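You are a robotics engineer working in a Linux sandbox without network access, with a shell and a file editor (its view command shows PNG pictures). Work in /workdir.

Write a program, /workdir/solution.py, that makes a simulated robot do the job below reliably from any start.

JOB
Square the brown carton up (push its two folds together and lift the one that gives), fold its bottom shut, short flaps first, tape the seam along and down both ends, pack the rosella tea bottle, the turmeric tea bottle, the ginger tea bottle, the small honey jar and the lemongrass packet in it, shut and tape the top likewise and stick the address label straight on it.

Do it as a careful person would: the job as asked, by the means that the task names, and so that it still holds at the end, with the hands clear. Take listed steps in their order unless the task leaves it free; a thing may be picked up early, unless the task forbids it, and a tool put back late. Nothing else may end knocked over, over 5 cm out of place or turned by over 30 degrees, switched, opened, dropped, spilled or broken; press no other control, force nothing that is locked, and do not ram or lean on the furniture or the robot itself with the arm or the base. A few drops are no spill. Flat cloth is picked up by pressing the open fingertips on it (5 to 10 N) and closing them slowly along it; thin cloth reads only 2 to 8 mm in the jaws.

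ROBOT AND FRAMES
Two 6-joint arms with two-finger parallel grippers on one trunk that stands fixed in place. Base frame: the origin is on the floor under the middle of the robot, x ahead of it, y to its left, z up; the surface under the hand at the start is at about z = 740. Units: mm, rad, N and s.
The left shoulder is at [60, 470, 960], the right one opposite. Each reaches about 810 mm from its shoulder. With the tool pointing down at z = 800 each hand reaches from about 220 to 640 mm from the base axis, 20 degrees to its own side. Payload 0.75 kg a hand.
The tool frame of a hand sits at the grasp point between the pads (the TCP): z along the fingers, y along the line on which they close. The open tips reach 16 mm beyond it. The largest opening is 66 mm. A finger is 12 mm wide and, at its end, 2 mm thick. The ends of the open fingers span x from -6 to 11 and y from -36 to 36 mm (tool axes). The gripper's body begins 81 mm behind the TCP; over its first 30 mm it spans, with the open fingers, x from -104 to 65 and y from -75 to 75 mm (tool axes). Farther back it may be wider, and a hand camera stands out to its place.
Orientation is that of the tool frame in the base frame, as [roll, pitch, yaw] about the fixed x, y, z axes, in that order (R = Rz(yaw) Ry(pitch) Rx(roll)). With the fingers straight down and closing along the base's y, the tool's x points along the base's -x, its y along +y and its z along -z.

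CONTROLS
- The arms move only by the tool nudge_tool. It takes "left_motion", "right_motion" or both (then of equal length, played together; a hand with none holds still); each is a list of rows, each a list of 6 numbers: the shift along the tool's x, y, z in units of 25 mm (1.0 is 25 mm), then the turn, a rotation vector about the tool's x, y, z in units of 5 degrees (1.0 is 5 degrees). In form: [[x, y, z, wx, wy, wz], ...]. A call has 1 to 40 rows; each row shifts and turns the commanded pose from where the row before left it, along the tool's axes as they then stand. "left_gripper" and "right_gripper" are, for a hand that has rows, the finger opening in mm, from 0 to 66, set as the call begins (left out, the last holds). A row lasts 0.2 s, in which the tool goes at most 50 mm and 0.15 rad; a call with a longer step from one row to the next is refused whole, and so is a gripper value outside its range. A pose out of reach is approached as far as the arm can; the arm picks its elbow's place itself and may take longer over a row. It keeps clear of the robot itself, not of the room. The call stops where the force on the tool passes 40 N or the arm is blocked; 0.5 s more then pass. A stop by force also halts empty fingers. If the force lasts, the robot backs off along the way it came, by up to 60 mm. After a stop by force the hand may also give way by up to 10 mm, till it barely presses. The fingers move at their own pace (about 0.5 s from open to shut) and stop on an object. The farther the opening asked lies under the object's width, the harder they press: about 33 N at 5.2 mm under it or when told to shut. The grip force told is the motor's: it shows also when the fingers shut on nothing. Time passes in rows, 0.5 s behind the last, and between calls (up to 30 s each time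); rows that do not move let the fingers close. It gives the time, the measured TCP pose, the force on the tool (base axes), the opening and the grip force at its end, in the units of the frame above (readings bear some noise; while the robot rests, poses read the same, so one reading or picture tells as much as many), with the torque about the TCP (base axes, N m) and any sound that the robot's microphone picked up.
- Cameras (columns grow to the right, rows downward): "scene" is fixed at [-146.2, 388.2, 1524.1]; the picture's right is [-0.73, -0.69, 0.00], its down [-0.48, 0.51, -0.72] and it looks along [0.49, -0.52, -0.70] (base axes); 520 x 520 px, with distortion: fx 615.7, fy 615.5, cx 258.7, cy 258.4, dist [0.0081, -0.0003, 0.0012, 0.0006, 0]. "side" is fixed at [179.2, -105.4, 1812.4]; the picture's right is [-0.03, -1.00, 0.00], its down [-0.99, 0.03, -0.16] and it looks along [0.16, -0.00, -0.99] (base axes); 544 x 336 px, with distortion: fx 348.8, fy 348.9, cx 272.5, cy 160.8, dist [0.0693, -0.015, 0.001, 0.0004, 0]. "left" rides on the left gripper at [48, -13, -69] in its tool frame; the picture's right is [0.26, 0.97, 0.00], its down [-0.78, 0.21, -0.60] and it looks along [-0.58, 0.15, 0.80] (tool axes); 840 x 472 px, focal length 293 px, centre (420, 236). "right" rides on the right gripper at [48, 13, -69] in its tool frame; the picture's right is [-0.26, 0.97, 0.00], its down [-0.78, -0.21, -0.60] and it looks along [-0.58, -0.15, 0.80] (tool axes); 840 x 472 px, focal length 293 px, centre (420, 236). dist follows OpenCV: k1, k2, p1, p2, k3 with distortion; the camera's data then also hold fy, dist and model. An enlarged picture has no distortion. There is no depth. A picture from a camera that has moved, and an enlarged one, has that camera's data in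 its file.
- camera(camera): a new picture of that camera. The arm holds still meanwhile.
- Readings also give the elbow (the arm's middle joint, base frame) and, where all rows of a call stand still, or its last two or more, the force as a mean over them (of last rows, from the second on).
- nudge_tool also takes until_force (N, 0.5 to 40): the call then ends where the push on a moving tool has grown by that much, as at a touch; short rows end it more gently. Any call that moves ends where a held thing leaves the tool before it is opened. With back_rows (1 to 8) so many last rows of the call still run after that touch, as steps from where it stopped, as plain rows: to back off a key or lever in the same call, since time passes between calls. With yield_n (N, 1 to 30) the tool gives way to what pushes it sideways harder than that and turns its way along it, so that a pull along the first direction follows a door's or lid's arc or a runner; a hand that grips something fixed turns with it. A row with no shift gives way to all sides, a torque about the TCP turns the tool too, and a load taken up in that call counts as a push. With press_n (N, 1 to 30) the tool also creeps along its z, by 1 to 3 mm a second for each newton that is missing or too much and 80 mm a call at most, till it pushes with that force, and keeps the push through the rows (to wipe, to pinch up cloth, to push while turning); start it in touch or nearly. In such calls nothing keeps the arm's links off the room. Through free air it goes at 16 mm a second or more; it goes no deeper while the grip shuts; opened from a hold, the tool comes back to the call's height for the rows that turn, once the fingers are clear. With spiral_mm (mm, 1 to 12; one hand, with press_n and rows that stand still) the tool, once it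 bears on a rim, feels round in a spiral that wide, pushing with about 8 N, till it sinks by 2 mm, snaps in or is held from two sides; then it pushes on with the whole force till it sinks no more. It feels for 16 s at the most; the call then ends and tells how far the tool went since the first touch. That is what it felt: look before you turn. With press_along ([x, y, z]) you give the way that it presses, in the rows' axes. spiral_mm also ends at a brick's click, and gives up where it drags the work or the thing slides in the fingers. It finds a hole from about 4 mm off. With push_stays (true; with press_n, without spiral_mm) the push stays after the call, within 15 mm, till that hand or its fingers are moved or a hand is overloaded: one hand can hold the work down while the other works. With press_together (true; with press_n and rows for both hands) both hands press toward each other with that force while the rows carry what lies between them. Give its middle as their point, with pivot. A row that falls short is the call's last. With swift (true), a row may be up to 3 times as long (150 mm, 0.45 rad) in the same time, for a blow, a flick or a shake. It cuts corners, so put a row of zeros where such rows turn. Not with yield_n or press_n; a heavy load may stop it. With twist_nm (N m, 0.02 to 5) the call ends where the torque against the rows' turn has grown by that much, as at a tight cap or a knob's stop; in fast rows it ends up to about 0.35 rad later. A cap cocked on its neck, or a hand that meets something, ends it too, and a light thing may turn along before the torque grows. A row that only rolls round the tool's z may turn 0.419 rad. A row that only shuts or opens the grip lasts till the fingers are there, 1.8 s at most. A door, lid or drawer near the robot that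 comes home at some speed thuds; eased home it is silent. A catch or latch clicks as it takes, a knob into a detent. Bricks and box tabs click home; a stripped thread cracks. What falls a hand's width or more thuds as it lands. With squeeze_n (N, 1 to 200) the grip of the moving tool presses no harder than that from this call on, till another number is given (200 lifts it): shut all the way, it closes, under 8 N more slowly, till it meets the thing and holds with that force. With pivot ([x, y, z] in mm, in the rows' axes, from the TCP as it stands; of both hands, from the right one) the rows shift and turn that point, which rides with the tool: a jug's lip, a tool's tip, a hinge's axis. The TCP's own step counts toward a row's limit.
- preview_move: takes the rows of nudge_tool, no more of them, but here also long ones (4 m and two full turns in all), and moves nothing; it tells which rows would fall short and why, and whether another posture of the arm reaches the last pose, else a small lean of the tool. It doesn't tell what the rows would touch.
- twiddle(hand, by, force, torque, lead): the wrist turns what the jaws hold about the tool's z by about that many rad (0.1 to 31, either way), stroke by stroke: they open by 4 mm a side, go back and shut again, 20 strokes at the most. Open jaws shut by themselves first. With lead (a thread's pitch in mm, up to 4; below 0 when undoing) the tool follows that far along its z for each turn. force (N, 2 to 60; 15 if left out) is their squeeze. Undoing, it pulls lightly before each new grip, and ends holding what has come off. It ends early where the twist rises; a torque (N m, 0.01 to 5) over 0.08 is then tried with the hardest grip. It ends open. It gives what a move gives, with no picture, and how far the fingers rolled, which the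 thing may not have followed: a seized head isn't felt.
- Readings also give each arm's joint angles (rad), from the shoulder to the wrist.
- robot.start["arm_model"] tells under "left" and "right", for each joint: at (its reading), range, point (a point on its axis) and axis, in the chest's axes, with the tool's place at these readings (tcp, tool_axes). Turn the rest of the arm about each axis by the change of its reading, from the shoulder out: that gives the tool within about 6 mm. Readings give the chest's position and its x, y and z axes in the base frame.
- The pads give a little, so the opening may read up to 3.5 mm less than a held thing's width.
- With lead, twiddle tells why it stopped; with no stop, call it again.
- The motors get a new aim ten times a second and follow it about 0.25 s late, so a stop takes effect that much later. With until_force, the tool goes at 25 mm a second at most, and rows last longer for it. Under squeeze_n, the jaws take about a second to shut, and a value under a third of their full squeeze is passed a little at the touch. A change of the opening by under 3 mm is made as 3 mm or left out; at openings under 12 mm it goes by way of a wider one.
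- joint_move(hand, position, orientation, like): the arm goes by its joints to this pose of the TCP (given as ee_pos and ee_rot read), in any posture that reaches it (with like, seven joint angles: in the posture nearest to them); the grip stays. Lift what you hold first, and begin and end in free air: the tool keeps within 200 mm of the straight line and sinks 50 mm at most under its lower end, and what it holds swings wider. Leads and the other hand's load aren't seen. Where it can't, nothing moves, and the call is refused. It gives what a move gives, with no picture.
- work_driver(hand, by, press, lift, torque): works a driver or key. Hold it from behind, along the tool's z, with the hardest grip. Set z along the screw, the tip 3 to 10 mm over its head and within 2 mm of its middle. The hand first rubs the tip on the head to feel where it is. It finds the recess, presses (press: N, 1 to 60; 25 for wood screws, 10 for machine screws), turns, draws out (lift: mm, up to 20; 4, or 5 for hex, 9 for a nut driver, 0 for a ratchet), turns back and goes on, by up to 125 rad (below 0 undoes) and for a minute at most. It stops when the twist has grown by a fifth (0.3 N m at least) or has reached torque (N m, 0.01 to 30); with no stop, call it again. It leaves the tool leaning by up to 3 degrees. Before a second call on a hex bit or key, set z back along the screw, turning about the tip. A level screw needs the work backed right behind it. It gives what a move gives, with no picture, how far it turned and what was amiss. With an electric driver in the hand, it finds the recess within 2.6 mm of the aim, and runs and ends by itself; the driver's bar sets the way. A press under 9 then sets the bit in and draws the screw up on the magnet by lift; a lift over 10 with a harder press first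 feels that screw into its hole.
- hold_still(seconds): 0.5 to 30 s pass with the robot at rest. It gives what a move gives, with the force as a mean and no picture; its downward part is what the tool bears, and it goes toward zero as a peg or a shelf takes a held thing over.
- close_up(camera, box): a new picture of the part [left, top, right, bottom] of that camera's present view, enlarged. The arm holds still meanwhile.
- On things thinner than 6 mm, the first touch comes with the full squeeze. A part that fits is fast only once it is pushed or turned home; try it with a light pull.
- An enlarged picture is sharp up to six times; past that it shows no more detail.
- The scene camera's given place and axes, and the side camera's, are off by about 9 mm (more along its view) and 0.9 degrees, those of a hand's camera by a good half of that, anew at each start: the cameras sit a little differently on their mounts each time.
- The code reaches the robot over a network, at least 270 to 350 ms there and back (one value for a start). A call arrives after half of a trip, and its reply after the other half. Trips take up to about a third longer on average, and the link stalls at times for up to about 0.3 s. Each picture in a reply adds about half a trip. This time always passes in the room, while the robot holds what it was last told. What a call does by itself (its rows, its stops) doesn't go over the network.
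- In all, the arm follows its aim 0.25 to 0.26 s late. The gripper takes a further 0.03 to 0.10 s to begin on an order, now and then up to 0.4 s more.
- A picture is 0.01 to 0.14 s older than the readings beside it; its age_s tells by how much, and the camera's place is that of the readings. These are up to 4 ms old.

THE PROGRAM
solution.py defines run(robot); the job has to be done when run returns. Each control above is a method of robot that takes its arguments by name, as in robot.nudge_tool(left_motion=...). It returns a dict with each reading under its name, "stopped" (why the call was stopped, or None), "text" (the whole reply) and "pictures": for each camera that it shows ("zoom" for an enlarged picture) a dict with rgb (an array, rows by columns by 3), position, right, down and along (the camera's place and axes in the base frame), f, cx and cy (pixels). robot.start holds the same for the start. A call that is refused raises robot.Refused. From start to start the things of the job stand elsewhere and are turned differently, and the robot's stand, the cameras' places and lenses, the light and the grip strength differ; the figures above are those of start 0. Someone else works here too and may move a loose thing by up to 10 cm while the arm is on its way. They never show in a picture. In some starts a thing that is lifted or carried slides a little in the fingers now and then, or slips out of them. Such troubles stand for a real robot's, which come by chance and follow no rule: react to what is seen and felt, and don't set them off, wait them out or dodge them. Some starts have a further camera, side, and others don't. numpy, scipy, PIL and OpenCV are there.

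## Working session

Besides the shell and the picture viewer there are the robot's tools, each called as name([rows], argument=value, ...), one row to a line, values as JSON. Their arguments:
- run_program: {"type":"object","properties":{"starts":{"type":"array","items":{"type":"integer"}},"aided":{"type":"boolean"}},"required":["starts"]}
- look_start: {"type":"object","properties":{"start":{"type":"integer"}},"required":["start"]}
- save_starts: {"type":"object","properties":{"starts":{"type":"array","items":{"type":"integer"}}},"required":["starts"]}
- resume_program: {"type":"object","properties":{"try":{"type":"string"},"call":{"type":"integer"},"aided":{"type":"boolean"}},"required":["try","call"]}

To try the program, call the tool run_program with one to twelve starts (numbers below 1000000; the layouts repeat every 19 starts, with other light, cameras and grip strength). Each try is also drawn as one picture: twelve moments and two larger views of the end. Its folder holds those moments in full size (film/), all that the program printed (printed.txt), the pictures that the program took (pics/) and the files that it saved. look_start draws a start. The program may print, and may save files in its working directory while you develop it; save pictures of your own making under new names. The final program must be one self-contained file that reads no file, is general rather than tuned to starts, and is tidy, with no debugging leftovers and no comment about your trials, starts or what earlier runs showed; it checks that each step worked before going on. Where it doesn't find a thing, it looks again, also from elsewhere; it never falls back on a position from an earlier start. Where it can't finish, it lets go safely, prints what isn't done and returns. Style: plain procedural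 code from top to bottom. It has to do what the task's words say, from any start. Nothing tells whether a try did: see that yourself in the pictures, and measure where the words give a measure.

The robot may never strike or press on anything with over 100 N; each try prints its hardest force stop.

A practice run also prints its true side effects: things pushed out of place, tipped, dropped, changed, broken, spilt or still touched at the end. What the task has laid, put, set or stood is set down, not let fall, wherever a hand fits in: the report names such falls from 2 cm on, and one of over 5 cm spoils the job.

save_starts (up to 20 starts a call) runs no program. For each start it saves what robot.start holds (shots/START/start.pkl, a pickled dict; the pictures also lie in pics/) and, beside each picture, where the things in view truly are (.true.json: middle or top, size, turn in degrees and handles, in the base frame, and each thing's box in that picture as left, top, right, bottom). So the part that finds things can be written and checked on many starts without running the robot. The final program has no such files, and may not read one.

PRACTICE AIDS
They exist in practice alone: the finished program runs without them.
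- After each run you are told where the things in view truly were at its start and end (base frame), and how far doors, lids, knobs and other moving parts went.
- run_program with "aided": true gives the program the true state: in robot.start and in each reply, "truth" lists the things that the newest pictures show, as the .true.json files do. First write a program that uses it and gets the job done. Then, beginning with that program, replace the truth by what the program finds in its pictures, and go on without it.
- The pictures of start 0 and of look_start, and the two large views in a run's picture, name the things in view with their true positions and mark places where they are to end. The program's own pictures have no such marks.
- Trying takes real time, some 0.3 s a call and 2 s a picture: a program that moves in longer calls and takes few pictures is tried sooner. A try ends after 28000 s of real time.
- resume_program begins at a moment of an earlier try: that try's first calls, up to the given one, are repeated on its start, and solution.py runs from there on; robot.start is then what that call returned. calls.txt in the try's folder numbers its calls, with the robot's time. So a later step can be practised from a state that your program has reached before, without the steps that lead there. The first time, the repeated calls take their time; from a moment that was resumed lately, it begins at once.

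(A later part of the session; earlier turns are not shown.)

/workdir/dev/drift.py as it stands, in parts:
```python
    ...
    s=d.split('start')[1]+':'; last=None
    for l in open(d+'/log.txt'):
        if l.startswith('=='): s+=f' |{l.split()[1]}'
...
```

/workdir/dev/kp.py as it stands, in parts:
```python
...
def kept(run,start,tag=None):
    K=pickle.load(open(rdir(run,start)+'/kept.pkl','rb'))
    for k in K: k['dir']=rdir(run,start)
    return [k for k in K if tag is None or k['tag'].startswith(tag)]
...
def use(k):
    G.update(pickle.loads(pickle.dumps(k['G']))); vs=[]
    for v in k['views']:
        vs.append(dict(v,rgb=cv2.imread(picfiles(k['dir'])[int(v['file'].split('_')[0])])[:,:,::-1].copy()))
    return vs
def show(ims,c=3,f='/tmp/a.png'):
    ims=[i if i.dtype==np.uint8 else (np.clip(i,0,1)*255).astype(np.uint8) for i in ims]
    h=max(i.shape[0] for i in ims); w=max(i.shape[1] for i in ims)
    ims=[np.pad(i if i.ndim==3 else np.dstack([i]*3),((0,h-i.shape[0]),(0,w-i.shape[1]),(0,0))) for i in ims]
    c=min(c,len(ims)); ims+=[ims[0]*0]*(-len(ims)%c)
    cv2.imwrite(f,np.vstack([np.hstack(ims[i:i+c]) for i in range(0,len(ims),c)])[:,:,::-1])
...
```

```bash
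cd /workdir/dev; cat s3.py; ./lj 80 18 3 | cut -c1-200 | head -90
```

```text
SIDES = {"left": 1, "right": -1}


def edge_on(out, lean, camera):
    """A hand that leans toward out, with its closing line in that plane and its camera on the given side."""
    return axes(-Z * math.cos(rad(lean)) - out * math.sin(rad(lean)), camera)


def on_flap(B, out, fold, reach, R, clear, end=(2, 0, 15), along=0):
    """The pose with a fingertip off a flap's outer face (clear below 0: off its inner), and the way it pushes the flap."""
    c, s = math.cos(rad(fold)), math.sin(rad(fold))
    hinge, face = out * 76.8 if out[0] else out * 111.5 - Z * 3.5, out * c + Z * s
    point = hinge + reach * (Z * c - out * s) + clear * face + along * np.cross(Z, out)
    return B @ tip_at(point, R, end), -np.sign(clear) * B[:3, :3] @ face


def work_flaps(fingers, folds_, push=0, clear=2):
    """Take both hands along their flaps through these folds; fingers(hand, fold, clear) gives their poses."""
    ways = {hand: [fingers(hand, fold, clear) for fold in folds_] for hand in SIDES}
    move(*[[T for T, _ in way] for way in ways.values()], push={hand: way[-1][1] * push for hand, way in ways.items()}, step=6 + 6 * (clear > 9))
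    behind = [(way[-1][0] - tool(hand))[:3, 3] @ way[-1][1] for hand, way in ways.items()]
    st(f"fold {folds_[-1]} behind {np.round(behind)}"); cs()  #D
    if push and (max(behind) > 17 or max(np.linalg.norm((way[-1][0] - tool(hand))[:3, 3]) for hand, way in ways.items()) > 30):
        work_flaps(fingers, [folds_[-1] / 2, 0], clear=6)
        raise Trouble("a flap does not give")


def centre_carton():
    """Where the empty carton has strayed from the work place, take it back by an upright long flap."""
    for _ in range(2):
        B, fold, goal = G["carton"]["B"], G["carton"]["flaps"][1], raised(G["work"], G["carton"]["depth"])
        if G["packed"] or abs(fold) > 15 or (np.linalg.norm((B - goal)[:2, 3]) < 16 and turn_between(B, goal) < rad(5)):
            return
        D = pose([-76.8, 0, 0], Ry(rad(fold))) @ pose([0, 0, 62], down(-math.pi / 2))
        note("centre", show_frame(B))  #D
        go("right", raised(B @ D, 50), 40)
        mv("right", B @ D, step=8)
        set_grip("right", 0, squeeze_n=20)
        mv("right", [raised(B @ D, 8), raised(goal @ D, 8), goal @ D], step=4, turn=0.03)
        set_grip("right", 40, squeeze_n=200)
        mv("right", raised(goal @ D, 50), step=10)
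        place_carton(B=goal)
        look_at_carton(20, 15)


def fold_short_flaps():
    """Bend both short flaps in past level, askew enough to squeeze the open tube square; they spring back part of the way."""
    B, skew = G["carton"]["B"], np.interp(G["carton"]["shear"], (-6, 3), (36, 0)) * (not G["packed"])

    def fingers(hand, fold, clear):
        side, stages = SIDES[hand], (20, 90, 130, 145)
        lean = np.interp(fold, stages, (20 + 11 * side, 20, 12, 4))
        tilt = np.interp(fold, stages, (27, 30, 33, 33) if hand == "left" else (-12, -2, 12, 13))
        along = 32 + skew / 4 if hand == "left" else np.interp(fold, (90, 120), (skew * 3 / 4 - 32, -28))
        R = Ry(rad(tilt)) @ edge_on(side * Y, lean, X)
        return on_flap(B, side * Y, fold, np.interp(fold, stages, (52, 52, 50, 44)), R, clear, along=along)

    for hand in SIDES:
        go(hand, raised(fingers(hand, 0, 32)[0], 30), 0)
    work_flaps(fingers, [0], clear=27)
    work_flaps(fingers, [0], clear=6)
    for folds_, push in (([10, 20], 2), ([30, 45], 4), ([60], 4), ([75], 4), ([90], 4), ([110, 125], 4), ([110, 95, 80, 60], 0)):
        work_flaps(fingers, folds_, push)
    move(*[shifted(G["aim"][hand], B[:3, 1] * 30 * side + [0, 40 * side, 60]) for hand, side in SIDES.items()])
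    place_carton(flaps=[*G["carton"]["flaps"][:2], 72, 72])


def crease(side, peak):
    """Pinch a folded short flap toward its wall, to the peak angle or onto the goods, and ease it off; False if the hand stuck."""
    B, slant = G["carton"]["B"], rad(180 - peak)
    least = max(12.5, 3 + (1.75 + 38 * math.sin(slant)) / math.cos(slant))
    wall = 114.5 * side + 30 * math.tan(rad(G["carton"]["shear"]))

    def over_wall(opening, z):
        return B @ tip_at([30, wall + side * (max(0, opening - 48) - opening / 2), z], down(0, rad(20)), (2, 0, 15))

    def pinch(opening, z=-41, **options):
        try:
            mv("right", shifted(over_wall(opening, z), offset), push=[0, 0, -3 * (z < 0)], grip=opening, **options)
        except Trouble as why:
            if "left the tool" not in str(why):
                raise
            note("loose")  #D
            mv("right", shifted(over_wall(opening, z), offset), push=[0, 0, -3 * (z < 0)], **options)
        st(f"crease {opening:.0f}", ["right"]); spy()  #D

    go("right", over_wall(55, 100), 55)
    offset = settle("right", over_wall(55, 50), (1, 1, 0), 1.5)
    pinch(55, step=5)
    deep, openings = (tool("right") - G["aim"]["right"])[2, 3] < 10, [55]
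    for opening in np.linspace(48, least, max(2, int((48 - least) / 7) + 1)):
        if deep and gap("right") < openings[-1] + 2.5:
            pinch(opening, rest=2)
            openings.append(opening)
    for opening in openings[-2::-1]:
        pinch(opening, rest=2)
    pinch(55, 20, step=3)
    mv("right", over_wall(55, 100))
    return deep


def level_short_flaps():
    """Crease the short flaps ever more sharply till they stay level, for the long ones jam on them otherwise."""
    peaks = {1: 135, -1: 135}
    for _ in range(6):
        look_at_carton(10, 30)
        flaps = dict(zip(peaks, G["carton"]["flaps"][2:]))
        slack = [side for side in peaks if flaps[side] < 87 and peaks[side] < 171]
        if not slack:
            return
        for side in slack:
            peak = min(171, peaks[side] + (92 - flaps[side]) / 0.75)
            note("peak", side, peak)  #D
            if crease(side, peak):
                peaks[side], flaps[side] = peak, 90
        place_carton(flaps=[*G["carton"]["flaps"][:2], *flaps.values()])


def fold_long_flaps():
    """Bend both long flaps down; they spring back half way."""
    B, spread = G["carton"]["B"], 75 * math.sin(rad(max(0, -min(G["carton"]["flaps"][:2]))))

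    def fingers(hand, fold, clear):
        return on_flap(B, SIDES[hand] * X, fold, 52, B[:3, :3].T @ down(bearing(hand, B[:3, 3]), rad(40)), clear)

    for hand in SIDES:
        go(hand, raised(fingers(hand, 0, 37 + spread)[0], 55), 0)
    work_flaps(fingers, [0], clear=32 + spread)
    work_flaps(fingers, [0], 2 * (spread > 10), clear=6)
    for folds_, push in (([10, 20], 3), ([32], 4), ([45], 4), ([60, 75], 4), ([90], 6), ([75, 60, 45], 0)):
        work_flaps(fingers, folds_, push)
    move(*[shifted(G["aim"][hand], B[:3, 0] * 30 * side + Z * 50) for hand, side in SIDES.items()])
    place_carton(flaps=[47, 47, 90, 90])


def fold_flaps():
    """Fold the short flaps and then the long ones."""
    for _ in range(5):
        try:
            if min(G["carton"]["flaps"][2:]) < 55:
                centre_carton()
                fold_short_flaps()
                rest("left")
            if max(G["carton"]["flaps"][:2]) < 25:
                level_short_flaps()
                centre_carton()
            fold_long_flaps()
            rest("left")
            look_at_carton(15, 25)
            if min(G["carton"]["flaps"][:2]) > 33:
                return
        except Trouble as why:
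            note("TROUBLE", why)  #D
            if 1 < gap("right") < 50:
                set_grip("right", 55, squeeze_n=200)
            withdraw(*SIDES)
            rest()
            look_at_carton(25, 50)
    raise Trouble("the flaps do not stay folded")


def spread_flaps(peak):
    """Bend both long flaps outward, each with one finger of an open hand."""
    B = G["carton"]["B"]

    def fingers(hand, fold, clear):
        side = SIDES[hand]
        R = Rx(rad(-30)) @ edge_on(X, 24, Y) if hand == "left" else edge_on(-X, 10, Y)
        return on_flap(B, side * X, -fold, 55, R, -clear, (2, -33 * np.sign(side * R[0, 1]), 15), 10 * side)

    for hand in ("right", "left"):
        go(hand, raised(fingers(hand, 0, 27)[0], 50), 66)
    work_flaps(fingers, [0], clear=27)
    work_flaps(fingers, [0], clear=9)
    for folds_, push in (([10, 20], 3), ([30, 45], 4), ([60, peak], 4), ([55, 35], 0)):
        work_flaps(fingers, [min(fold, peak) for fold in folds_], push)
    move(*[raised(fingers(hand, 20, 12)[0], 60) for hand in SIDES])
    place_carton(flaps=[45 - peak, 45 - peak, *G["carton"]["flaps"][2:]])

## 080_start18
== 3 folding the bottom 247 508
fold 0 behind [1. -0.] #257 |l [208 -143 1007] e=[-1 1 -1] g=0.0 |r [487 -219 1011] e=[0 -1 1] g=0.0 C=[321 -227 881] -21.2/90 lw=82 rw=82
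fold 0 behind [5. 2.] #258 |l [223 -151 1007] e=[-5 -1 -1] g=0.0 |r [469 -212 1010] e=[2 -1 1] g=0.0 C=[323 -229 881] -20.2/90 lw=82 rw=82
fold 20 behind [12. 6.] #259 |l [234 -162 1006] e=[-15 -3 0] g=0.0 |r [450 -209 1009] e=[4 -6 2] g=0.0 C=[328 -237 881] -20.2/90 lb=13 lw=88 rb=15 rw=88
fold 45 behind [4. 4.] #260 |l [257 -168 992] e=[-11 -3 -3] g=0.0 |r [434 -200 996] e=[4 -4 1] g=0.0 C=[329 -235 881] -19.2/90 lb=51 lw=89 rb=44 rw=89
fold 60 behind [2. 3.] #261 |l [265 -171 981] e=[-12 -3 -3] g=0.0 |r [427 -197 986] e=[4 -4 0] g=0.0 C=[329 -235 881] -19.2/90 lb=69 lw=89 rb=62 rw=89
fold 75 behind [-1. 0.] #262 |l [269 -174 967] e=[-14 -4 -5] g=0.0 |r [422 -196 971] e=[4 -6 -2] g=0.0 C=[328 -237 881] -19.2/90 lb=88 lw=89 rb=83 rw=89
fold 90 behind [-3. -1.] #263 |l [274 -175 956] e=[-11 -5 -3] g=0.0 |r [420 -195 958] e=[4 -5 -1] g=0.0 C=[328 -237 881] -19.2/90 lb=103 lw=89 rb=101 rw=89
fold 125 behind [-8. -1.] #264 |l [272 -167 923] e=[-6 0 -6] g=0.0 |r [417 -210 930] e=[0 0 -1] g=0.0 C=[325 -242 881] -21.2/90 lb=137 lw=92 rb=136 rw=92
fold 60 behind [0. 0.] #265 |l [276 -168 984] e=[-1 0 0] g=0.0 |r [422 -193 986] e=[0 0 0] g=0.0 C=[330 -232 881] -19.2/90 lb=85 lw=87 rb=71 rw=87
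carton 0.52 #278 (359,-160,71) shear -3 flaps [-1 4 82 72] | off [0.3 1.9 0.5] yaw 0.7 th 87 [-0.3, 0.6, 85.4, 71.0]
peak 1 148.57
crease 55 #282 |r [281 -105 918] e=[0 0 -2] g=55.2 C=[330 -231 881] -19.2/90 lb=137 lw=87 rb=71
crease 48 #283 |r [280 -105 918] e=[-4 1 -3] g=47.0 C=[329 -230 881] -18.2/90 lb=139 lw=87 rb=71
loose
crease 38 #285 |r [279 -106 917] e=[0 -2 -3] g=37.8 C=[333 -233 881] -18.2/90 lb=145 lw=87 rb=71
crease 28 #286 |r [275 -106 917] e=[1 -3 -4] g=28.4 C=[334 -233 881] -18.2/90 lb=153 lw=87 rb=71
crease 38 #287 |r [279 -108 915] e=[0 -3 -6] g=38.8 C=[334 -233 881] -18.2/90 lb=147 lw=87 rb=71
crease 48 #288 |r [283 -109 915] e=[-1 -3 -6] g=47.8 C=[334 -233 881] -18.2/90 lb=141 lw=87 rb=71
crease 55 #289 |r [281 -107 916] e=[1 -3 -5] g=55.0 C=[332 -232 881] -18.2/90 lb=138 lw=87 rb=71
crease 55 #290 |r [279 -106 978] e=[-1 -1 -3] g=54.8 C=[328 -229 881] -18.2/90 lb=109 lw=87 rb=71 rw=87
peak -1 161.11
crease 55 #296 |r [457 -165 918] e=[-2 -1 -3] g=55.0 C=[328 -229 881] -18.2/90 lb=89 rb=143 rw=87
crease 48 #297 |r [451 -163 919] e=[-4 0 -2] g=48.2 C=[331 -228 881] -18.2/90 lb=89 rb=139 rw=87
crease 40 #298 |r [455 -164 917] e=[-4 0 -4] g=40.4 C=[331 -230 881] -17.2/90 lb=89 rb=145 rw=87
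crease 33 #299 |r [458 -166 916] e=[-4 -1 -5] g=32.4 C=[332 -232 881] -17.2/90 lb=89 rb=151 rw=87
crease 25 #300 |r [463 -168 916] e=[-3 -1 -5] g=24.4 C=[334 -234 881] -16.2/90 lb=89 rb=158 rw=87
crease 18 #301 |r [466 -168 916] e=[-4 0 -5] g=16.6 C=[334 -234 881] -16.2/90 lb=89 rb=166 rw=87
crease 25 #302 |r [464 -168 918] e=[-2 -1 -3] g=24.4 C=[336 -235 881] -16.2/90 lb=89 rb=157 rw=87
crease 33 #303 |r [460 -166 919] e=[-2 -1 -1] g=30.6 C=[334 -235 881] -16.2/90 lb=89 rb=151 rw=87
crease 40 #304 |r [456 -165 918] e=[-2 -1 -3] g=40.8 C=[334 -235 881] -16.2/90 lb=89 rb=144 rw=87
crease 48 #305 |r [453 -164 918] e=[-2 -1 -3] g=47.8 C=[334 -235 881] -16.2/90 lb=89 rb=140 rw=87
crease 55 #306 |r [454 -164 916] e=[-4 0 -5] g=55.2 C=[335 -235 881] -16.2/90 lb=89 rb=139 rw=87
crease 55 #307 |r [459 -166 983] e=[0 -2 1] g=54.8 C=[343 -236 881] -17.2/90 lb=89 rb=96 rw=87
carton 0.52 #316 (370,-163,74) shear -3 flaps [-2 4 86 94] | off [0.2 1.3 0.5] yaw 1.0 th 87 [-0.3, 0.6, 88.9, 95.6]
peak 1 156.99
crease 55 #320 |r [287 -113 917] e=[-1 -2 -3] g=55.2 C=[343 -236 881] -17.2/90 lb=138 lw=87 rb=96
crease 48 #321 |r [289 -114 916] e=[-3 -2 -5] g=46.6 C=[344 -237 881] -16.2/90 lb=140 lw=87 rb=96
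crease 39 #322 |r [288 -114 916] e=[1 -2 -5] g=39.4 C=[346 -237 881] -16.2/90 lb=145 lw=87 rb=96
crease 30 #323 |r [283 -113 916] e=[0 -3 -5] g=30.4 C=[346 -238 881] -16.2/90 lb=152 lw=87 rb=96
crease 21 #324 |r [278 -111 916] e=[-1 -3 -5] g=21.2 C=[345 -237 881] -16.2/90 lb=160 lw=87 rb=96
crease 30 #325 |r [281 -111 916] e=[-2 -1 -5] g=30.4 C=[344 -235 881] -16.2/90 lb=152 lw=87 rb=96
crease 39 #326 |r [286 -114 916] e=[-1 -2 -5] g=39.0 C=[345 -236 881] -16.2/90 lb=145 lw=87 rb=96
crease 48 #327 |r [290 -115 917] e=[-1 -2 -4] g=48.2 C=[345 -236 881] -16.2/90 lb=139 lw=87 rb=96
crease 55 #328 |r [289 -114 917] e=[0 -2 -3] g=55.2 C=[343 -234 881] -16.2/90 lb=135 lw=87 rb=96
crease 55 #329 |r [287 -112 980] e=[-1 0 -2] g=54.6 C=[340 -232 881] -16.2/90 lb=96 lw=87 rb=96 rw=87
carton 0.51 #338 (363,-158,75) shear -2 flaps [-2 4 93 92] | off [-0.1 1.2 0.5] yaw 0.8 th 87 [-0.3, 0.6, 96.0, 95.5]
centre (363,-158,75)
carton 0.51 #354 (355,-164,67) shear -2 flaps [-3 6 93 91] | off [-1.5 -0.9 0.5] yaw -0.7 th 87 [-0.3, 1.4, 95.7, 95.5]
fold 0 behind [1. 1.] #361 |l [395 -52 1010] e=[0 1 -1] g=0.0 |r [305 -274 1012] e=[-1 0 0] g=0.0 C=[324 -233 881] -22.2/90 lb=96 lw=87 rb=96 rw=87
fold 0 behind [1. 0.] #362 |l [384 -80 1012] e=[0 1 0] g=0.0 |r [317 -246 1011] e=[-1 0 -1] g=0.0 C=[323 -234 881] -22.2/90 lb=96 lw=87 rb=96 rw=87
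fold 20 behind [16. 3.] #363 |l [392 -89 1009] e=[17 11 0] g=0.0 |r [326 -230 1006] e=[0 -4 -3] g=0.0 C=[327 -226 881] -26.2/90 bb=14 fb=13 lb=96 lw=87 rb=96 rw=87
fold 32 behind [18. 1.] #364 |l [395 -96 1004] e=[24 14 -1] g=0.0 |r [329 -221 1001] e=[0 -4 -4] g=0.0 C=[330 -215 881] -29.2/90 bb=32 fb=15 lb=96 lw=87 rb=96 rw=87
fold 0 behind [1. -0.] #365 |l [384 -79 1011] e=[1 1 0] g=0.0 |r [317 -246 1011] e=[0 1 -1] g=0.0 C=[324 -225 881] -24.2/90 bb=13 lb=93 lw=88 rb=96 rw=88
TROUBLE a flap does not give
carton 0.53 #380 (357,-156,66) shear -1 flaps [11 -2 90 91] | off [-0.3 -1. 0.5] yaw -0.2 th 88 [12.9, 1.4, 93.3, 95.5]
carton 0.53 #388 (357,-156,66) shear -1 flaps [12 -2 90 91] | off [-0.4 -0.6 0.5] yaw -0.3 th 88 [12.9, 1.4, 93.3, 95.5]
fold 0 behind [0. 1.] #395 |l [399 -46 1009] e=[-1 1 -3] g=0.0 |r [304 -265 1011] e=[-1 -1 -1] g=0.0 C=[324 -225 881] -24.2/90 bb=13 lb=93 lw=88 rb=96 rw=88
fold 0 behind [-0. 1.] #396 |l [387 -73 1010] e=[-1 0 -1] g=0.0 |r [316 -238 1011] e=[-1 0 0] g=0.0 C=[324 -225 881] -24.2/90 bb=13 lb=93 lw=88 rb=96 rw=88
fold 20 behind [9. 2.] #397 |l [389 -87 1008] e=[10 7 -1] g=0.0 |r [325 -220 1007] e=[-1 -3 -2] g=0.0 C=[328 -213 881] -27.2/90 bb=26 fb=10 lb=93 lw=87 rb=96 rw=87
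fold 32 behind [16. 1.] #398 |l [393 -90 1004] e=[18 13 -1] g=0.0 |r [330 -213 1001] e=[0 -5 -4] g=0.0 C=[331 -207 881] -29.2/90 bb=36 fb=14 lb=93 lw=87 rb=96 rw=87
fold 45 behind [16. -0.] #399 |l [398 -94 994] e=[27 17 -4] g=0.0 |r [334 -206 992] e=[0 -6 -6] g=0.0 C=[341 -200 881] -30.2/90 bb=56 fb=14 lb=93 lw=87 rb=96 rw=87
fold 0 behind [1. -0.] #400 |l [388 -72 1011] e=[1 1 -1] g=0.0 |r [317 -237 1011] e=[-1 1 -1] g=0.0 C=[332 -209 881] -25.2/90 bb=26 lb=93 lw=87 rb=95 rw=87
TROUBLE a flap does not give
carton 0.54 #415 (367,-139,65) shear -2 flaps [27 4 90 91] | off [0.1 2.7 0.5] yaw 0.3 th 87 [26.5, 1.5, 93.2, 95.4]
fold 0 behind [1. 0.] #422 |l [409 -32 1011] e=[0 1 -1] g=0.0 |r [315 -243 1012] e=[0 0 0] g=0.0 C=[332 -209 881] -25.2/90 bb=26 lb=93 lw=87 rb=95 rw=87
fold 0 behind [0. 1.] #423 |l [398 -56 1012] e=[0 1 0] g=0.0 |r [327 -221 1011] e=[0 -1 -1] g=0.0 C=[332 -208 883] -25.2/91 bb=26 lb=93 lw=87 rb=95 rw=87
fold 20 behind [2. 1.] #424 |l [392 -73 1006] e=[2 3 -3] g=0.0 |r [336 -202 1007] e=[0 -2 -3] g=0.0 C=[343 -194 882] -26.2/90 bb=37 fb=7 lb=93 lw=87 rb=95 rw=87
fold 32 behind [7. 1.] #425 |l [394 -78 1000] e=[9 8 -5] g=0.0 |r [341 -196 1000] e=[1 -5 -5] g=0.0 C=[351 -191 881] -25.2/90 bb=50 fb=11 lb=93 lw=87 rb=95 rw=87
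fold 45 behind [10. -0.] #426 |l [399 -82 994] e=[18 12 -4] g=0.0 |r [345 -189 992] e=[1 -7 -6] g=0.0 C=[358 -184 881] -26.2/90 bb=63 fb=11 lb=93 lw=87 rb=95 rw=87
fold 75 behind [-11. -5.] #427 |l [366 -110 966] e=[-9 -3 -9] g=0.0 |r [348 -171 969] e=[-3 -2 -6] g=0.0 C=[364 -162 881] -26.2/90 bb=72 lb=93 lw=87 rb=95 rw=87
fold 90 behind [-13. -9.] #428 |l [366 -110 949] e=[-8 -1 -13] g=0.0 |r [348 -170 953] e=[-3 -3 -9] g=0.0 C=[365 -159 881] -26.2/90 bb=86 lb=93 lw=87 rb=95 rw=87
fold 45 behind [1. -0.] #429 |l [380 -93 999] e=[-1 1 1] g=0.0 |r [344 -182 997] e=[0 0 -1] g=0.0 C=[365 -159 881] -26.2/90 bb=45 lb=94 lw=87 rb=95 rw=87
carton 0.31 #442 (378,-139,67) shear -6 flaps [44 47 90 94] | off [-25.3 -46.5 0.5] yaw 3.1 th 87 [45.0, 1.5, 94.5, 95.3]
carton 0.52 #442 (403,-87,65) shear -3 flaps [47 50 90 90] | off [1. 4.4 0.5] yaw 0.9 th 87 [45.0, 1.5, 94.5, 95.3]
```

```bash
cd /workdir/dev; cat > lf.py <<'EOF'
#!/usr/bin/env python3
"""lf.py run...: the long flaps' split while they are folded"""
import sys,glob,re
for run in sys.argv[1:]:
  for d in sorted(glob.glob(f'/workdir/runs/{int(run):03d}_start*')):
    L=open(d+'/log.txt').read().split('\n'); step=0
    for i,l in enumerate(L):
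        if l.startswith('=='): step=int(l.split()[1])
        if l.startswith('fold 32 '):
            out=[]; j=i
            while not L[j].startswith('fold 0'): j-=1
            c0=None
            for k in range(j,i+10):
                if L[k].startswith('fold') and 'C=' in L[k+1]:
                    v=dict(re.findall(r'(\w+)=(-?\d+)',L[k+1])); e='b' if step==3 else 't'
                    c=[float(x) for x in re.search(r'C=\[([^\]]*)\]',L[k+1]).group(1).split()]; y=float(re.search(r'\] *(-?[\d.]+)/',L[k+1]).group(1))
                    if c0 is None: c0=c;y0=y; out.append(f"sh {v.get('l'+e)},{v.get('r'+e)} w{v.get('lw')}"); continue
                    b=re.search(r'behind \[([^\]]*)\]',L[k]).group(1).replace('.','').split()
                    out.append(f"{L[k].split()[1]}: {v.get('b'+e,0)}/{v.get('f'+e,0)} b{b[0]},{b[1]} d{(c[0]-c0[0])*.375+(c[1]-c0[1])*.927:.0f} y{y-y0:.0f}")
            print(d[-11:].replace('_start','/').lstrip('/'),step,' | '.join(out[:5]))
EOF
chmod +x lf.py; ./lf.py 79 80
```

```text
079/0 3 sh 94,96 w87 | 20: 15/15 b10,3 d3 y-3 | 32: 26/25 b12,1 d6 y-4 | 45: 39/40 b11,-0 d7 y-4 | 75: 82/78 b2,0 d5 y-4
079/0 7 sh 82,86 w87 | 20: 26/11 b2,3 d3 y0 | 32: 35/16 b5,3 d12 y-5 | 45: 45/28 b8,1 d14 y-6 | 75: 80/64 b-1,1 d14 y-6
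079/12 3 sh 88,97 w87 | 20: 15/15 b10,4 d4 y-3 | 32: 28/28 b9,2 d4 y-3 | 45: 42/41 b7,3 d4 y-3 | 75: 82/79 b1,1 d4 y-3
079/14 3 sh 91,93 w87 | 20: 14/14 b10,3 d4 y-2 | 32: 27/24 b10,2 d7 y-4 | 45: 39/36 b9,2 d7 y-4 | 75: 79/76 b1,1 d5 y-4
079/14 7 sh 83,85 w87 | 20: 22/16 b0,1 d7 y0 | 32: 31/27 b1,0 d7 y0 | 45: 44/38 b1,0 d7 y0 | 75: 77/70 b-3,1 d7 y0
079/16 3 sh 96,101 w87 | 20: 14/16 b9,4 d5 y-2 | 32: 27/27 b8,3 d5 y-2 | 45: 42/41 b5,1 d5 y-2 | 75: 80/78 b0,-0 d5 y-2
079/16 7 sh 83,92 w87 | 20: 30/6 b2,3 d13 y-3 | 32: 39/16 b2,2 d13 y-3 | 45: 52/29 b1,1 d13 y-3 | 75: 81/62 b-3,2 d13 y-3
079/17 3 sh 93,90 w87 | 20: 14/15 b13,2 d6 y-3 | 32: 23/25 b16,1 d9 y-4 | 45: 40/39 b12,1 d9 y-4 | 75: 82/76 b1,2 d9 y-4
079/2 3 sh 95,96 w87 | 20: 14/14 b13,2 d6 y-3 | 32: 27/25 b12,2 d7 y-4 | 45: 41/37 b10,2 d8 y-4 | 75: 81/77 b-1,1 d6 y-4
079/2 7 sh 83,92 w88 | 20: 32/3 b3,2 d16 y-7 | 32: 40/10 b5,2 d17 y-7 | 45: 46/17 b13,1 d22 y-8 | 75: 80/58 b-1,2 d22 y-8
079/8 3 sh 86,102 w87 | 20: 15/13 b6,4 d3 y-1 | 32: 29/22 b6,3 d6 y-2 | 45: 42/35 b4,3 d6 y-2 | 75: 79/75 b-1,1 d4 y-2
079/8 7 sh 82,86 w88 | 20: 24/11 b-0,2 d6 y0 | 32: 33/15 b4,2 d11 y-2 | 45: 38/18 b13,1 d17 y-4 | 75: 76/59 b-0,1 d17 y-4
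080/1 3 sh 94,99 w87 | 20: 14/14 b13,3 d7 y-4 | 32: 28/25 b10,3 d7 y-4 | 45: 40/39 b9,2 d7 y-4 | 75: 81/76 b1,2 d7 y-4
080/1 7 sh 82,85 w87 | 20: 22/14 b3,3 d5 y-1 | 32: 32/24 b2,3 d5 y-1 | 45: 46/38 b0,1 d5 y-1 | 75: 79/72 b-3,0 d5 y-1
080/11 3 sh 94,95 w87 | 20: 15/14 b10,3 d3 y-2 | 32: 27/24 b10,1 d5 y-3 | 45: 40/38 b9,1 d5 y-3 | 75: 82/75 b-1,1 d4 y-3
080/11 7 sh 83,86 w87 | 20: 26/11 b0,3 d8 y-3 | 32: 36/21 b-0,2 d8 y-3 | 45: 48/35 b-1,1 d8 y-3 | 75: 81/65 b-5,3 d8 y-3
080/12 3 sh 90,94 w87 | 20: 15/14 b11,4 d5 y-3 | 32: 27/25 b12,2 d7 y-4 | 45: 43/40 b8,2 d7 y-4 | 75: 83/80 b1,0 d6 y-4
080/12 7 sh 83,92 w87 | 20: 33/2 b3,2 d17 y-7 | 32: 42/5 b8,2 d21 y-5 | 45: 45/8 b17,0 d25 y-6 | 75: 83/51 b0,-1 d27 y-7
080/18 3 sh 96,96 w87 | 20: 14/13 b16,3 d9 y-4 | 32: 32/15 b18,1 d20 y-7 | 0: 13/0 b1,-0 d9 y-2 | 0: 13/0 b0,1 d9 y-2
080/18 3 sh 93,96 w88 | 20: 26/10 b9,2 d13 y-3 | 32: 36/14 b16,1 d19 y-5 | 45: 56/14 b16,-0 d30 y-6 | 0: 26/0 b1,-0 d18 y-1
080/18 3 sh 93,95 w87 | 20: 37/7 b2,1 d17 y-1 | 32: 50/11 b7,1 d23 y0 | 45: 63/11 b10,-0 d32 y-1 | 75: 72/0 b-11,-5 d55 y-1
080/6 3 sh 94,95 w87 | 20: 15/14 b12,2 d8 y-3 | 32: 29/22 b12,1 d11 y-4 | 45: 44/35 b9,1 d11 y-4 | 75: 84/76 b-1,1 d10 y-4
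080/7 3 sh 98,96 w87 | 20: 14/14 b13,4 d4 y-3 | 32: 27/25 b12,4 d6 y-4 | 45: 44/41 b8,2 d6 y-4 | 75: 87/82 b-0,-1 d7 y-4
```

```bash
cd /workdir/dev; cat s5.py; ./lj 80 7 6 | cut -c1-200 | tail -32
```

```text
# Where a good goes in the rim's frame (x, y, floor), and the hand's headings, lean and tilt there (degrees).
BERTHS = {
    "jar": (31, -47, -130.5, (-30, -45), 27, 0),
    "packet": (26, 49, -128, (0,), 20, 12),
    "bottle 1": (49, 0, -134, (0, -15, 15), 18, 0),
    "bottle 2": (0, 0, -134, (-30, -45, -15), 6, 0),
    "bottle 3": (-49, 0, -134, (180, 165, 195), 18, 0),
}


def roll_pose(C, turn, back=0):
    """The right hand's open fingertips astride the axis about which the carton is turned over."""
    angle = -rad(turn + 40)
    return C @ tip_at([-78.5 - back, 0, 0], Rx(angle) @ Ry(rad(12) * math.cos(angle)) @ axes(X, Z), (2, 0, 15))


def clamp(stations, back=0, squeeze=8, **options):
    """Take both hands, with the carton between them, through stations (frame on its axis, turn)."""
    push = stations[-1][0][:3, 0] * squeeze
    move([pivot_pose(C, back) for C, _ in stations], [roll_pose(C, turn, back) for C, turn in stations], push={"left": -push, "right": push}, **options)
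    width = (at(tool("left"), (2, 0, 15)) - at(tool("right"), (2, 0, 15))) @ stations[-1][0][:3, 0]
    st(f"clamp {stations[-1][1]} width {width:.0f}"); spy()  #D
    if squeeze and not 145 < width < 172:
        raise Trouble("the carton is not between the hands")


def roll_over():
    """Lift the carton between both hands, roll it half round and set it on its bottom at the work place."""
    C, high, low = raised(G["carton"]["B"], -92), raised(G["work"], 185), raised(G["work"], 96)
    go("right", raised(roll_pose(C, 0, 18), 80), 66, True)
    go("left", raised(pivot_pose(C, 40), 100), 0)
    clamp([(C, 0)], 14, 0, step=15)
    clamp([(C, 0)], 1, 0, step=6)
    clamp([(C, 0)], rest=4)
    clamp([(raised(C, 30), 0), (high, 0)], step=12)
    for turn in (0, 60, 120):
        clamp([(high, turn + more) for more in range(10, 61, 10)], turn=0.08)
    clamp([(raised(low, 18), 180)], step=15)
    clamp([(low, 180)], step=5)
    clamp([(low, 180)], 0, 0, rest=3)
    clamp([(low, 180)], 20, 0, step=8)
    clamp([(raised(low, 180), 180)], 35, 0)


def turn_over():
    for _ in range(3):
        try:
            roll_over()
            place_carton(B=raised(G["work"], STILTS))
        except Trouble as why:
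            note("TROUBLE", why)  #D
            withdraw(*SIDES)
        rest("left")
        before = dict(G["carton"])
        if tape_shares(views_from_above((1, -1), 85))[0] < 0.4:
            place_carton(B=raised(before["B"], UPRIGHT - STILTS), shear=-before["shear"], flaps=[0, 0, 0, 0], depth=UPRIGHT)
            return look_at_carton(20, 20)
        look_at_carton(25)
    raise Trouble("the carton does not turn over")


def berth_for(name):
    """The frame in the carton, near its berth, in which a good and the hand that sets it down have the most room."""
    x, y, floor, headings, lean, tilt = BERTHS[name]
    B, good, best = G["carton"]["B"], kind_of(name), (-2000, None)
    solids, D = obstacles(name, "table", "inside"), pose([0, 0, good["height"] - 6], down(0, rad(lean)))
    body = np.array([(0, 0, z, good["radius"]) for z in (25, 45, 65)]) if name.startswith("bottle") else None
    later = [solid(B @ pose(BERTHS[n][:3]), (0, 0), (0, 0), (0, 90), 20) for n in G["goods"] if n != name]
    for heading in headings:
        for dx, dy, _ in grid((-6, 7), (-12, 13), 0, 2).reshape(-1, 3) if body is not None else [(0, 0, 0)]:
            S = B @ pose([x + dx, y + dy, floor], Rx(rad(tilt)) @ Rz(rad(heading)))
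            room = 9 if body is None else distance(carried(S, body), solids + later) - 0.3 * abs(dx) - 0.1 * abs(dy)
            if room > best[0]:
                hand = room_for("right", [raised(S @ D, h) for h in (0, 30, 60, 90)], good["width"] + 10, solids)
                best = max(best, (min(room, hand), S), key=lambda b: b[0])
    note("berth", name, round(best[0], 1), at(inv(B), best[1][:3, 3]))  #D
    return best[1], D


def packing_plan(name, T, S, D):
    """The right hand's grip on a good that stands in frame T and its free way up and over the berth S; None if there is none."""
    solids, width, lean = obstacles(name, "table"), kind_of(name)["width"], BERTHS[name][4]
    top, load = G["carton"]["B"][2, 3] + 88, carried(inv(D), good_balls(name))
    over = raised(S @ D, top - S[2, 3])
    for P in grips("right", name, 6, (lean,), T)[:6]:
        for more in (0, 8, 16, 24):
            up = raised(P @ pose([0, 0, 0], Ry(rad(-more))), top - TABLE)
            path = between("right", raised(P, 60), up, 4) + between("right", up, over, 14)[1:]
            if room_for("right", path, width, solids, load) > 6:
                return P, path
    return None


def hand_over_spots(name, S, D):
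    """Free spots from which the right hand can pack a good, even if that comes to stand a little off."""
    middle, present = at(G["carton"]["B"], [190, 110, 0]), G["goods"][name][:3, 3]
    spots = free_spots(name, (215, 480), (-10, 140), lambda p: 0.5 * np.linalg.norm((p - middle)[:2]) + 30 * (np.linalg.norm(p - present) < 16), [])
    if name == "packet":
        spots = [pose(T[:3, 3], Rz(bearing("right", T[:3, 3]) + rad(turn))) for T in spots[::5] for turn in (0, 20, -20)]
    sure, tight = [], []
    for T in spots if name == "packet" else spots[::5]:
        if len(sure) < 40 and packing_plan(name, T, S, D):
            found = sure if all(packing_plan(name, shifted(T, d), S, D) for d in ([6, 9, 0], [-6, -6, 0])) else tight
            found += [pose(T[:3, 3], Rz(rad(turn)) @ T[:3, :3]) for turn in ((0, 180) if name == "packet" else (0, -45, 45, -90, 90))]
    return sure, tight


def rename(a, b):
    """Swap the names of two bottles."""
    A, B = G["goods"][a], G["goods"][b]
    stand_good(a, B)
    stand_good(b, A)


def pack_good(name):
    """One step toward packing a good: it is put in, brought to the right hand, or what hinders that is stood aside."""
    S, D = berth_for(name)
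    alike = [n for n in G["goods"] if n.split()[0] == name.split()[0]]
    rename(name, min(alike, key=lambda n: G["goods"][n][1, 3] - 1000 * bool(grips("left", n, 7) or grips("right", n, 6, (BERTHS[name][4],)))))
    plan = packing_plan(name, G["goods"][name], S, D)
    if plan:
        rest("left")
        P, path = plan
        G["goods"][name] = pose(G["goods"][name][:3, 3], P[:3, :3] @ D[:3, :3].T)
        note("pack", name, show_frame(G["goods"][name]))  #D
        inward = -0.3 * BERTHS[name][0] * G["carton"]["B"][:3, 0]
        carry("right", name, P, path, S, 66 if name == "packet" else kind_of(name)["width"] + 9, inward)
        stand_good(name, pose(S[:3, 3], Rz(heading_of(S))))
        G["packed"][name] = G["goods"].pop(name)
        if name in look_inside():
            print(f"The {name.split()[0]} was let go in the carton but is not seen standing there.")
        return
    rest("right")
    (sure, tight), first = hand_over_spots(name, S, D), first_to_move(name)
    spots = next((spots for spots in (sure, tight) if first == name and transfer_plan(name, spots)), None)
    note("spots", len(sure), len(tight), spots is sure)  #D
    if first == name and not spots:
        first = min(G["goods"], key=lambda n: np.linalg.norm(G["goods"][n][:3, 3] - [300, 60, TABLE]) + 1000 * (n == name))
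        first = first_to_move(first)
    elif first == name:
        return transfer(name, spots)
    transfer(first, free_spots(first, (200, 600), (190, 440), lambda p: -0.1 * np.linalg.norm(p - G["goods"][name][:3, 3]), []))


def look_inside():
    """Measure the carton and the goods in it; returns the names of those that are not seen where they were put."""
    before, unseen = G["carton"]["B"], []
    views, B = look_at_carton(10, out=60)[:2], G["carton"]["B"]
    for name, T in G["packed"].items():
        T, kind = B @ inv(before) @ T, name.split()[0]
        spots = spots_of(views, kind, *(T[:2, 3:] + [-70, 71]), 3, T[2, 3])
        score, seen = next(((s, S) for s, S in spots if np.linalg.norm((S - T)[:2, 3]) < 25), (0, T))
        seen = pose([*seen[:2, 3], T[2, 3]], seen[:3, :3])
        stand_good(name, pinned(views, kind, seen)[0] if score > 0.33 else T)
        G["packed"][name] = G["goods"].pop(name)
        note("inside", name, round(score, 2), at(inv(B), G["packed"][name][:3, 3])[:2]); audit_packed(name, G["packed"][name])  #D
        unseen += [name] * int(score < 0.17)
    return unseen


def pack():
    """Spread the long flaps and pack the goods, the low ones first."""
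    centre_carton()
    for peak in (76, 84):
        if max(G["carton"]["flaps"][:2]) > -22:
            spread_flaps(peak)
            rest("left")
            look_at_carton(12, 25)
    for _ in range(25):
        if not G["goods"]:
            return
        look_for_goods()
        try:
            pack_good(min(G["goods"], key=list(BERTHS).index))
        except Trouble as why:
            note("TROUBLE", why)  #D
            withdraw(*[hand for hand in SIDES if tool(hand)[2, 3] < 960])
            look_inside()
    raise Trouble("the goods cannot all be packed")
jar [0.45, 0.39, 0.16]
packet [0.69, 0.44, 0.4]
berth jar 6.9 [31. -47. -130.5]
spots 35 5 True
transfer jar (456,99,-0) -> (365,95,-0) lift 90 lean 0
 looks 0.9 [([0.5, -1.2], 0.83)]
last look jar [0.5 -1.2 0.]
took jar #510 |l [456 100 795] e=[0 1 -2] g=49.4
held jar [1.8 1.1 -0.6] 0.6
 held off: before [-0. 0.2 0.1] after [-0. 0.2 0.1] tilt 0 0.0 0.0
set 45 #517 |l [363 100 837] e=[-1 2 -3] g=49.4
set 12 #518 |l [363 99 805] e=[-1 2 -2] g=49.4
set -1.5 #519 |l [364 99 795] e=[0 1 2] g=49.4
 GOODS OFF small [364. 97. 772.] tilt 0 off 3
bottle [0.85, 0.84, 0.81, 0.46, 0.41]
jar [0.49, 0.22, 0.19]
packet [0.69, 0.51, 0.48]
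bottle [0.85, 0.84, 0.81, 0.39, 0.39]
jar [0.49, 0.21, 0.17]
packet [0.69, 0.51, 0.48]
bottle [0.89, 0.87, 0.81, 0.36, 0.34]
jar [0.38, 0.34, 0.17]
packet [0.69, 0.44, 0.4]
bottle [0.88, 0.86, 0.81, 0.31, 0.31]
jar [0.37, 0.33, 0.14]
packet [0.68, 0.43, 0.4]
bottle [0.91, 0.88, 0.84, 0.31, 0.31]
jar [0.41, 0.39, 0.14]
packet [0.74, 0.43, 0.4]
FAILED the goods cannot be seen None
CRASH ['look_for_goods()', 'sought(find_goods, "goods", views_of([400, 80, 790], 330))', 'raise Trouble(f"the {what} cannot be seen")', '<run_path>.Trouble: the goods cannot be seen'] None
END 545 1128
```

```bash
cd /workdir/dev; cat kp.py; cat cam.py; sed -n 1,200p dbg.py | grep -n "def \|KEPT" 
```

```text
"""load the program's modules and the kept views of a try"""
import sys,pickle,glob,os,time
_M='lib cam cal see room find'.split()+[os.path.basename(f)[:-3] for f in sorted(glob.glob('/workdir/dev/s[0-9].py'))]
for _f in _M: exec(compile(open(f'/workdir/dev/{_f}.py').read(),_f,'exec'))
np.set_printoptions(precision=2,suppress=True,linewidth=200)
def note(*a): print(*[round(float(x),2) if isinstance(x,(float,np.floating)) else x for x in a])
keep=st=cs=audit_goods=audit_carton=lambda *a,**k:0
def show_frame(T): return f"({T[0,3]:.1f},{T[1,3]:.1f},{deg(math.atan2(-T[0,1],T[1,1])):.1f})"
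def rdir(run,start): return glob.glob(f'/workdir/runs/{run:03d}_start{start}')[0]
def kept(run,start,tag=None):
    K=pickle.load(open(rdir(run,start)+'/kept.pkl','rb'))
    for k in K: k['dir']=rdir(run,start)
    return [k for k in K if tag is None or k['tag'].startswith(tag)]
import functools
@functools.lru_cache(None)
def picfiles(d):
    ns=[r['n'] for r in pickle.load(open(d+'/rec.pkl','rb')) if r['name'] in('camera','close_up')]
    fs=sorted(glob.glob(d+'/pics/*.png'),key=lambda f:int(os.path.basename(f).split('_')[0]))
    return dict(zip(ns[::-1],fs[::-1]))
def use(k):
    G.update(pickle.loads(pickle.dumps(k['G']))); vs=[]
    for v in k['views']:
        vs.append(dict(v,rgb=cv2.imread(picfiles(k['dir'])[int(v['file'].split('_')[0])])[:,:,::-1].copy()))
    return vs
def show(ims,c=3,f='/tmp/a.png'):
    ims=[i if i.dtype==np.uint8 else (np.clip(i,0,1)*255).astype(np.uint8) for i in ims]
    h=max(i.shape[0] for i in ims); w=max(i.shape[1] for i in ims)
    ims=[np.pad(i if i.ndim==3 else np.dstack([i]*3),((0,h-i.shape[0]),(0,w-i.shape[1]),(0,0))) for i in ims]
    c=min(c,len(ims)); ims+=[ims[0]*0]*(-len(ims)%c)
    cv2.imwrite(f,np.vstack([np.hstack(ims[i:i+c]) for i in range(0,len(ims),c)])[:,:,::-1])
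def outline(v,parts,col=(0,255,0)):
    im=v['rgb'].copy() if 'im' not in v else v['im']
    for p in parts: cv2.polylines(im,[cv2.convexHull((project(v,p)*8).astype(np.int32))],True,col,1,cv2.LINE_AA,3)
    return im


def small(x):
    return pose(x[:3], Rot.from_rotvec(x[3:6]).as_matrix())


def camera_pose(view, zero, mount):
    camera, T = view["camera"], view["given"]
    if camera in SHOULDER:
        T = fk(camera, view["q"] + zero[camera])[0] @ view["in tool"]
    return T @ small(mount[camera])


def as_view(camera, p):
    R = Rot.from_matrix(np.column_stack([p["right"], p["down"], p["along"]])).as_matrix()
    view = {"camera": camera, "rgb": np.ascontiguousarray(p["rgb"]), "given": pose(p["position"], R),
            "K": np.array([[p["f"], 0, p["cx"]], [0, p.get("fy", p["f"]), p["cy"]], [0, 0, 1.0]]),
            "dist": np.array(p.get("dist", np.zeros(5)), float), "size": p["rgb"].shape[:2]}
    if camera in SHOULDER:
        view["q"] = read_joints(camera)
        view["in tool"] = inv(fk(camera, view["q"])[0]) @ view["given"]
    view["T"] = camera_pose(view, G["zero"], G["mount"])
    return view


def picture(camera, box=None):
    if box is None:
        return as_view(camera, call("camera", camera=camera)["pictures"][camera])
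    return as_view(camera, call("close_up", camera=camera, box=box)["pictures"]["zoom"])


def project(view, points):
    d = at(inv(view["T"]), points)
    depth = np.maximum(d[..., 2], 1e-3)
    x, y = np.clip(d[..., 0] / depth, -2, 2), np.clip(d[..., 1] / depth, -2, 2)
    k1, k2, p1, p2, k3 = view["dist"]
    r = np.minimum(x * x + y * y, 1.5)
    s = 1 + r * (k1 + r * (k2 + r * k3))
    x, y = x * s + 2 * p1 * x * y + p2 * (r + 2 * x * x), y * s + p1 * (r + 2 * y * y) + 2 * p2 * x * y
    K = view["K"]
    return np.stack([K[0, 2] + K[0, 0] * x, K[1, 2] + K[1, 1] * y], -1)


def rays(view, pixels):
    """Unit rays in the camera's axes."""
    flat = cv2.undistortPoints(np.asarray(pixels, float).reshape(-1, 1, 2), view["K"], view["dist"])[:, 0]
    d = np.c_[flat, np.ones(len(flat))]
    return d / np.linalg.norm(d, axis=1, keepdims=True)


def close_view(camera, point, radius):
    """An enlarged picture of a fixed camera round a point."""
    view = G["fixed"][camera]
    rows_, columns = view["size"]
    u, v = project(view, point)
    h = min(view["K"][0, 0] * radius / at(inv(view["T"]), point)[2], rows_ / 2)
    w = h * columns / rows_
    u, v = np.clip(u, w, columns - w), np.clip(v, h, rows_ - h)
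    return picture(camera, [int(u - w), int(v - h), int(u + w), int(v + h)])
6:def note(*a):
8:def show_frame(T): return f"({T[0,3]:.0f},{T[1,3]:.0f},{deg(math.atan2(-T[0,1],T[1,1])):.0f})"
9:REC, KEPT, TRUTH = [], [], {}
11:def state():
14:def call(name, **args):
22:def picture(camera, box=None):
24:def truth(name=None, age=0):
33:def keep(tag, views):
34:    KEPT.append({"tag": tag, "n": G["n"], "views": [{k: v for k, v in w.items() if k != "rgb"} for w in views], "G": state(), "truth": truth(age=6)})
35:def st(tag="", hands=("left", "right")):
41:def cs(tag=""):
48:def _goods(age): return {n: t for n, t in truth(age=age).items() if n.endswith(("bottle", "jar", "packet"))}
49:def fit_frame():
58:def audit_goods(recent=False):
66:def audit_carton(tag, age=6):
79:def true_gun(age):
84:def audit_gun(K):
87:def audit_roller(station, push, heard):
92:def spy():
95:def _near(kind, p, age=4):
98:def audit_held(name, T0, T):
101:def audit_packed(name, T):
104:def audit_label(L):
```

```bash
cd /workdir/dev; cat > /tmp/v.py <<'EOF'
exec(open('/workdir/dev/kp.py').read())
ims=[]
for s in (7,5,6):
    K=kept(80,s,'goods'); k=K[-5]
    v=use(k); print(s,len(K),[(x['camera'],x['rgb'].shape) for x in v])
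    ims+= [x['rgb'] for x in v[:3]]
show(ims,3)
EOF
python3 /tmp/v.py
```

```text
7 12 [('scene', (520, 520, 3)), ('side', (333, 544, 3)), ('left', (472, 840, 3)), ('right', (472, 840, 3))]
5 6 [('scene', (520, 520, 3)), ('side', (333, 544, 3)), ('left', (472, 840, 3)), ('right', (472, 840, 3))]
6 16 [('scene', (520, 520, 3)), ('side', (333, 544, 3)), ('left', (472, 840, 3)), ('right', (472, 840, 3))]
```

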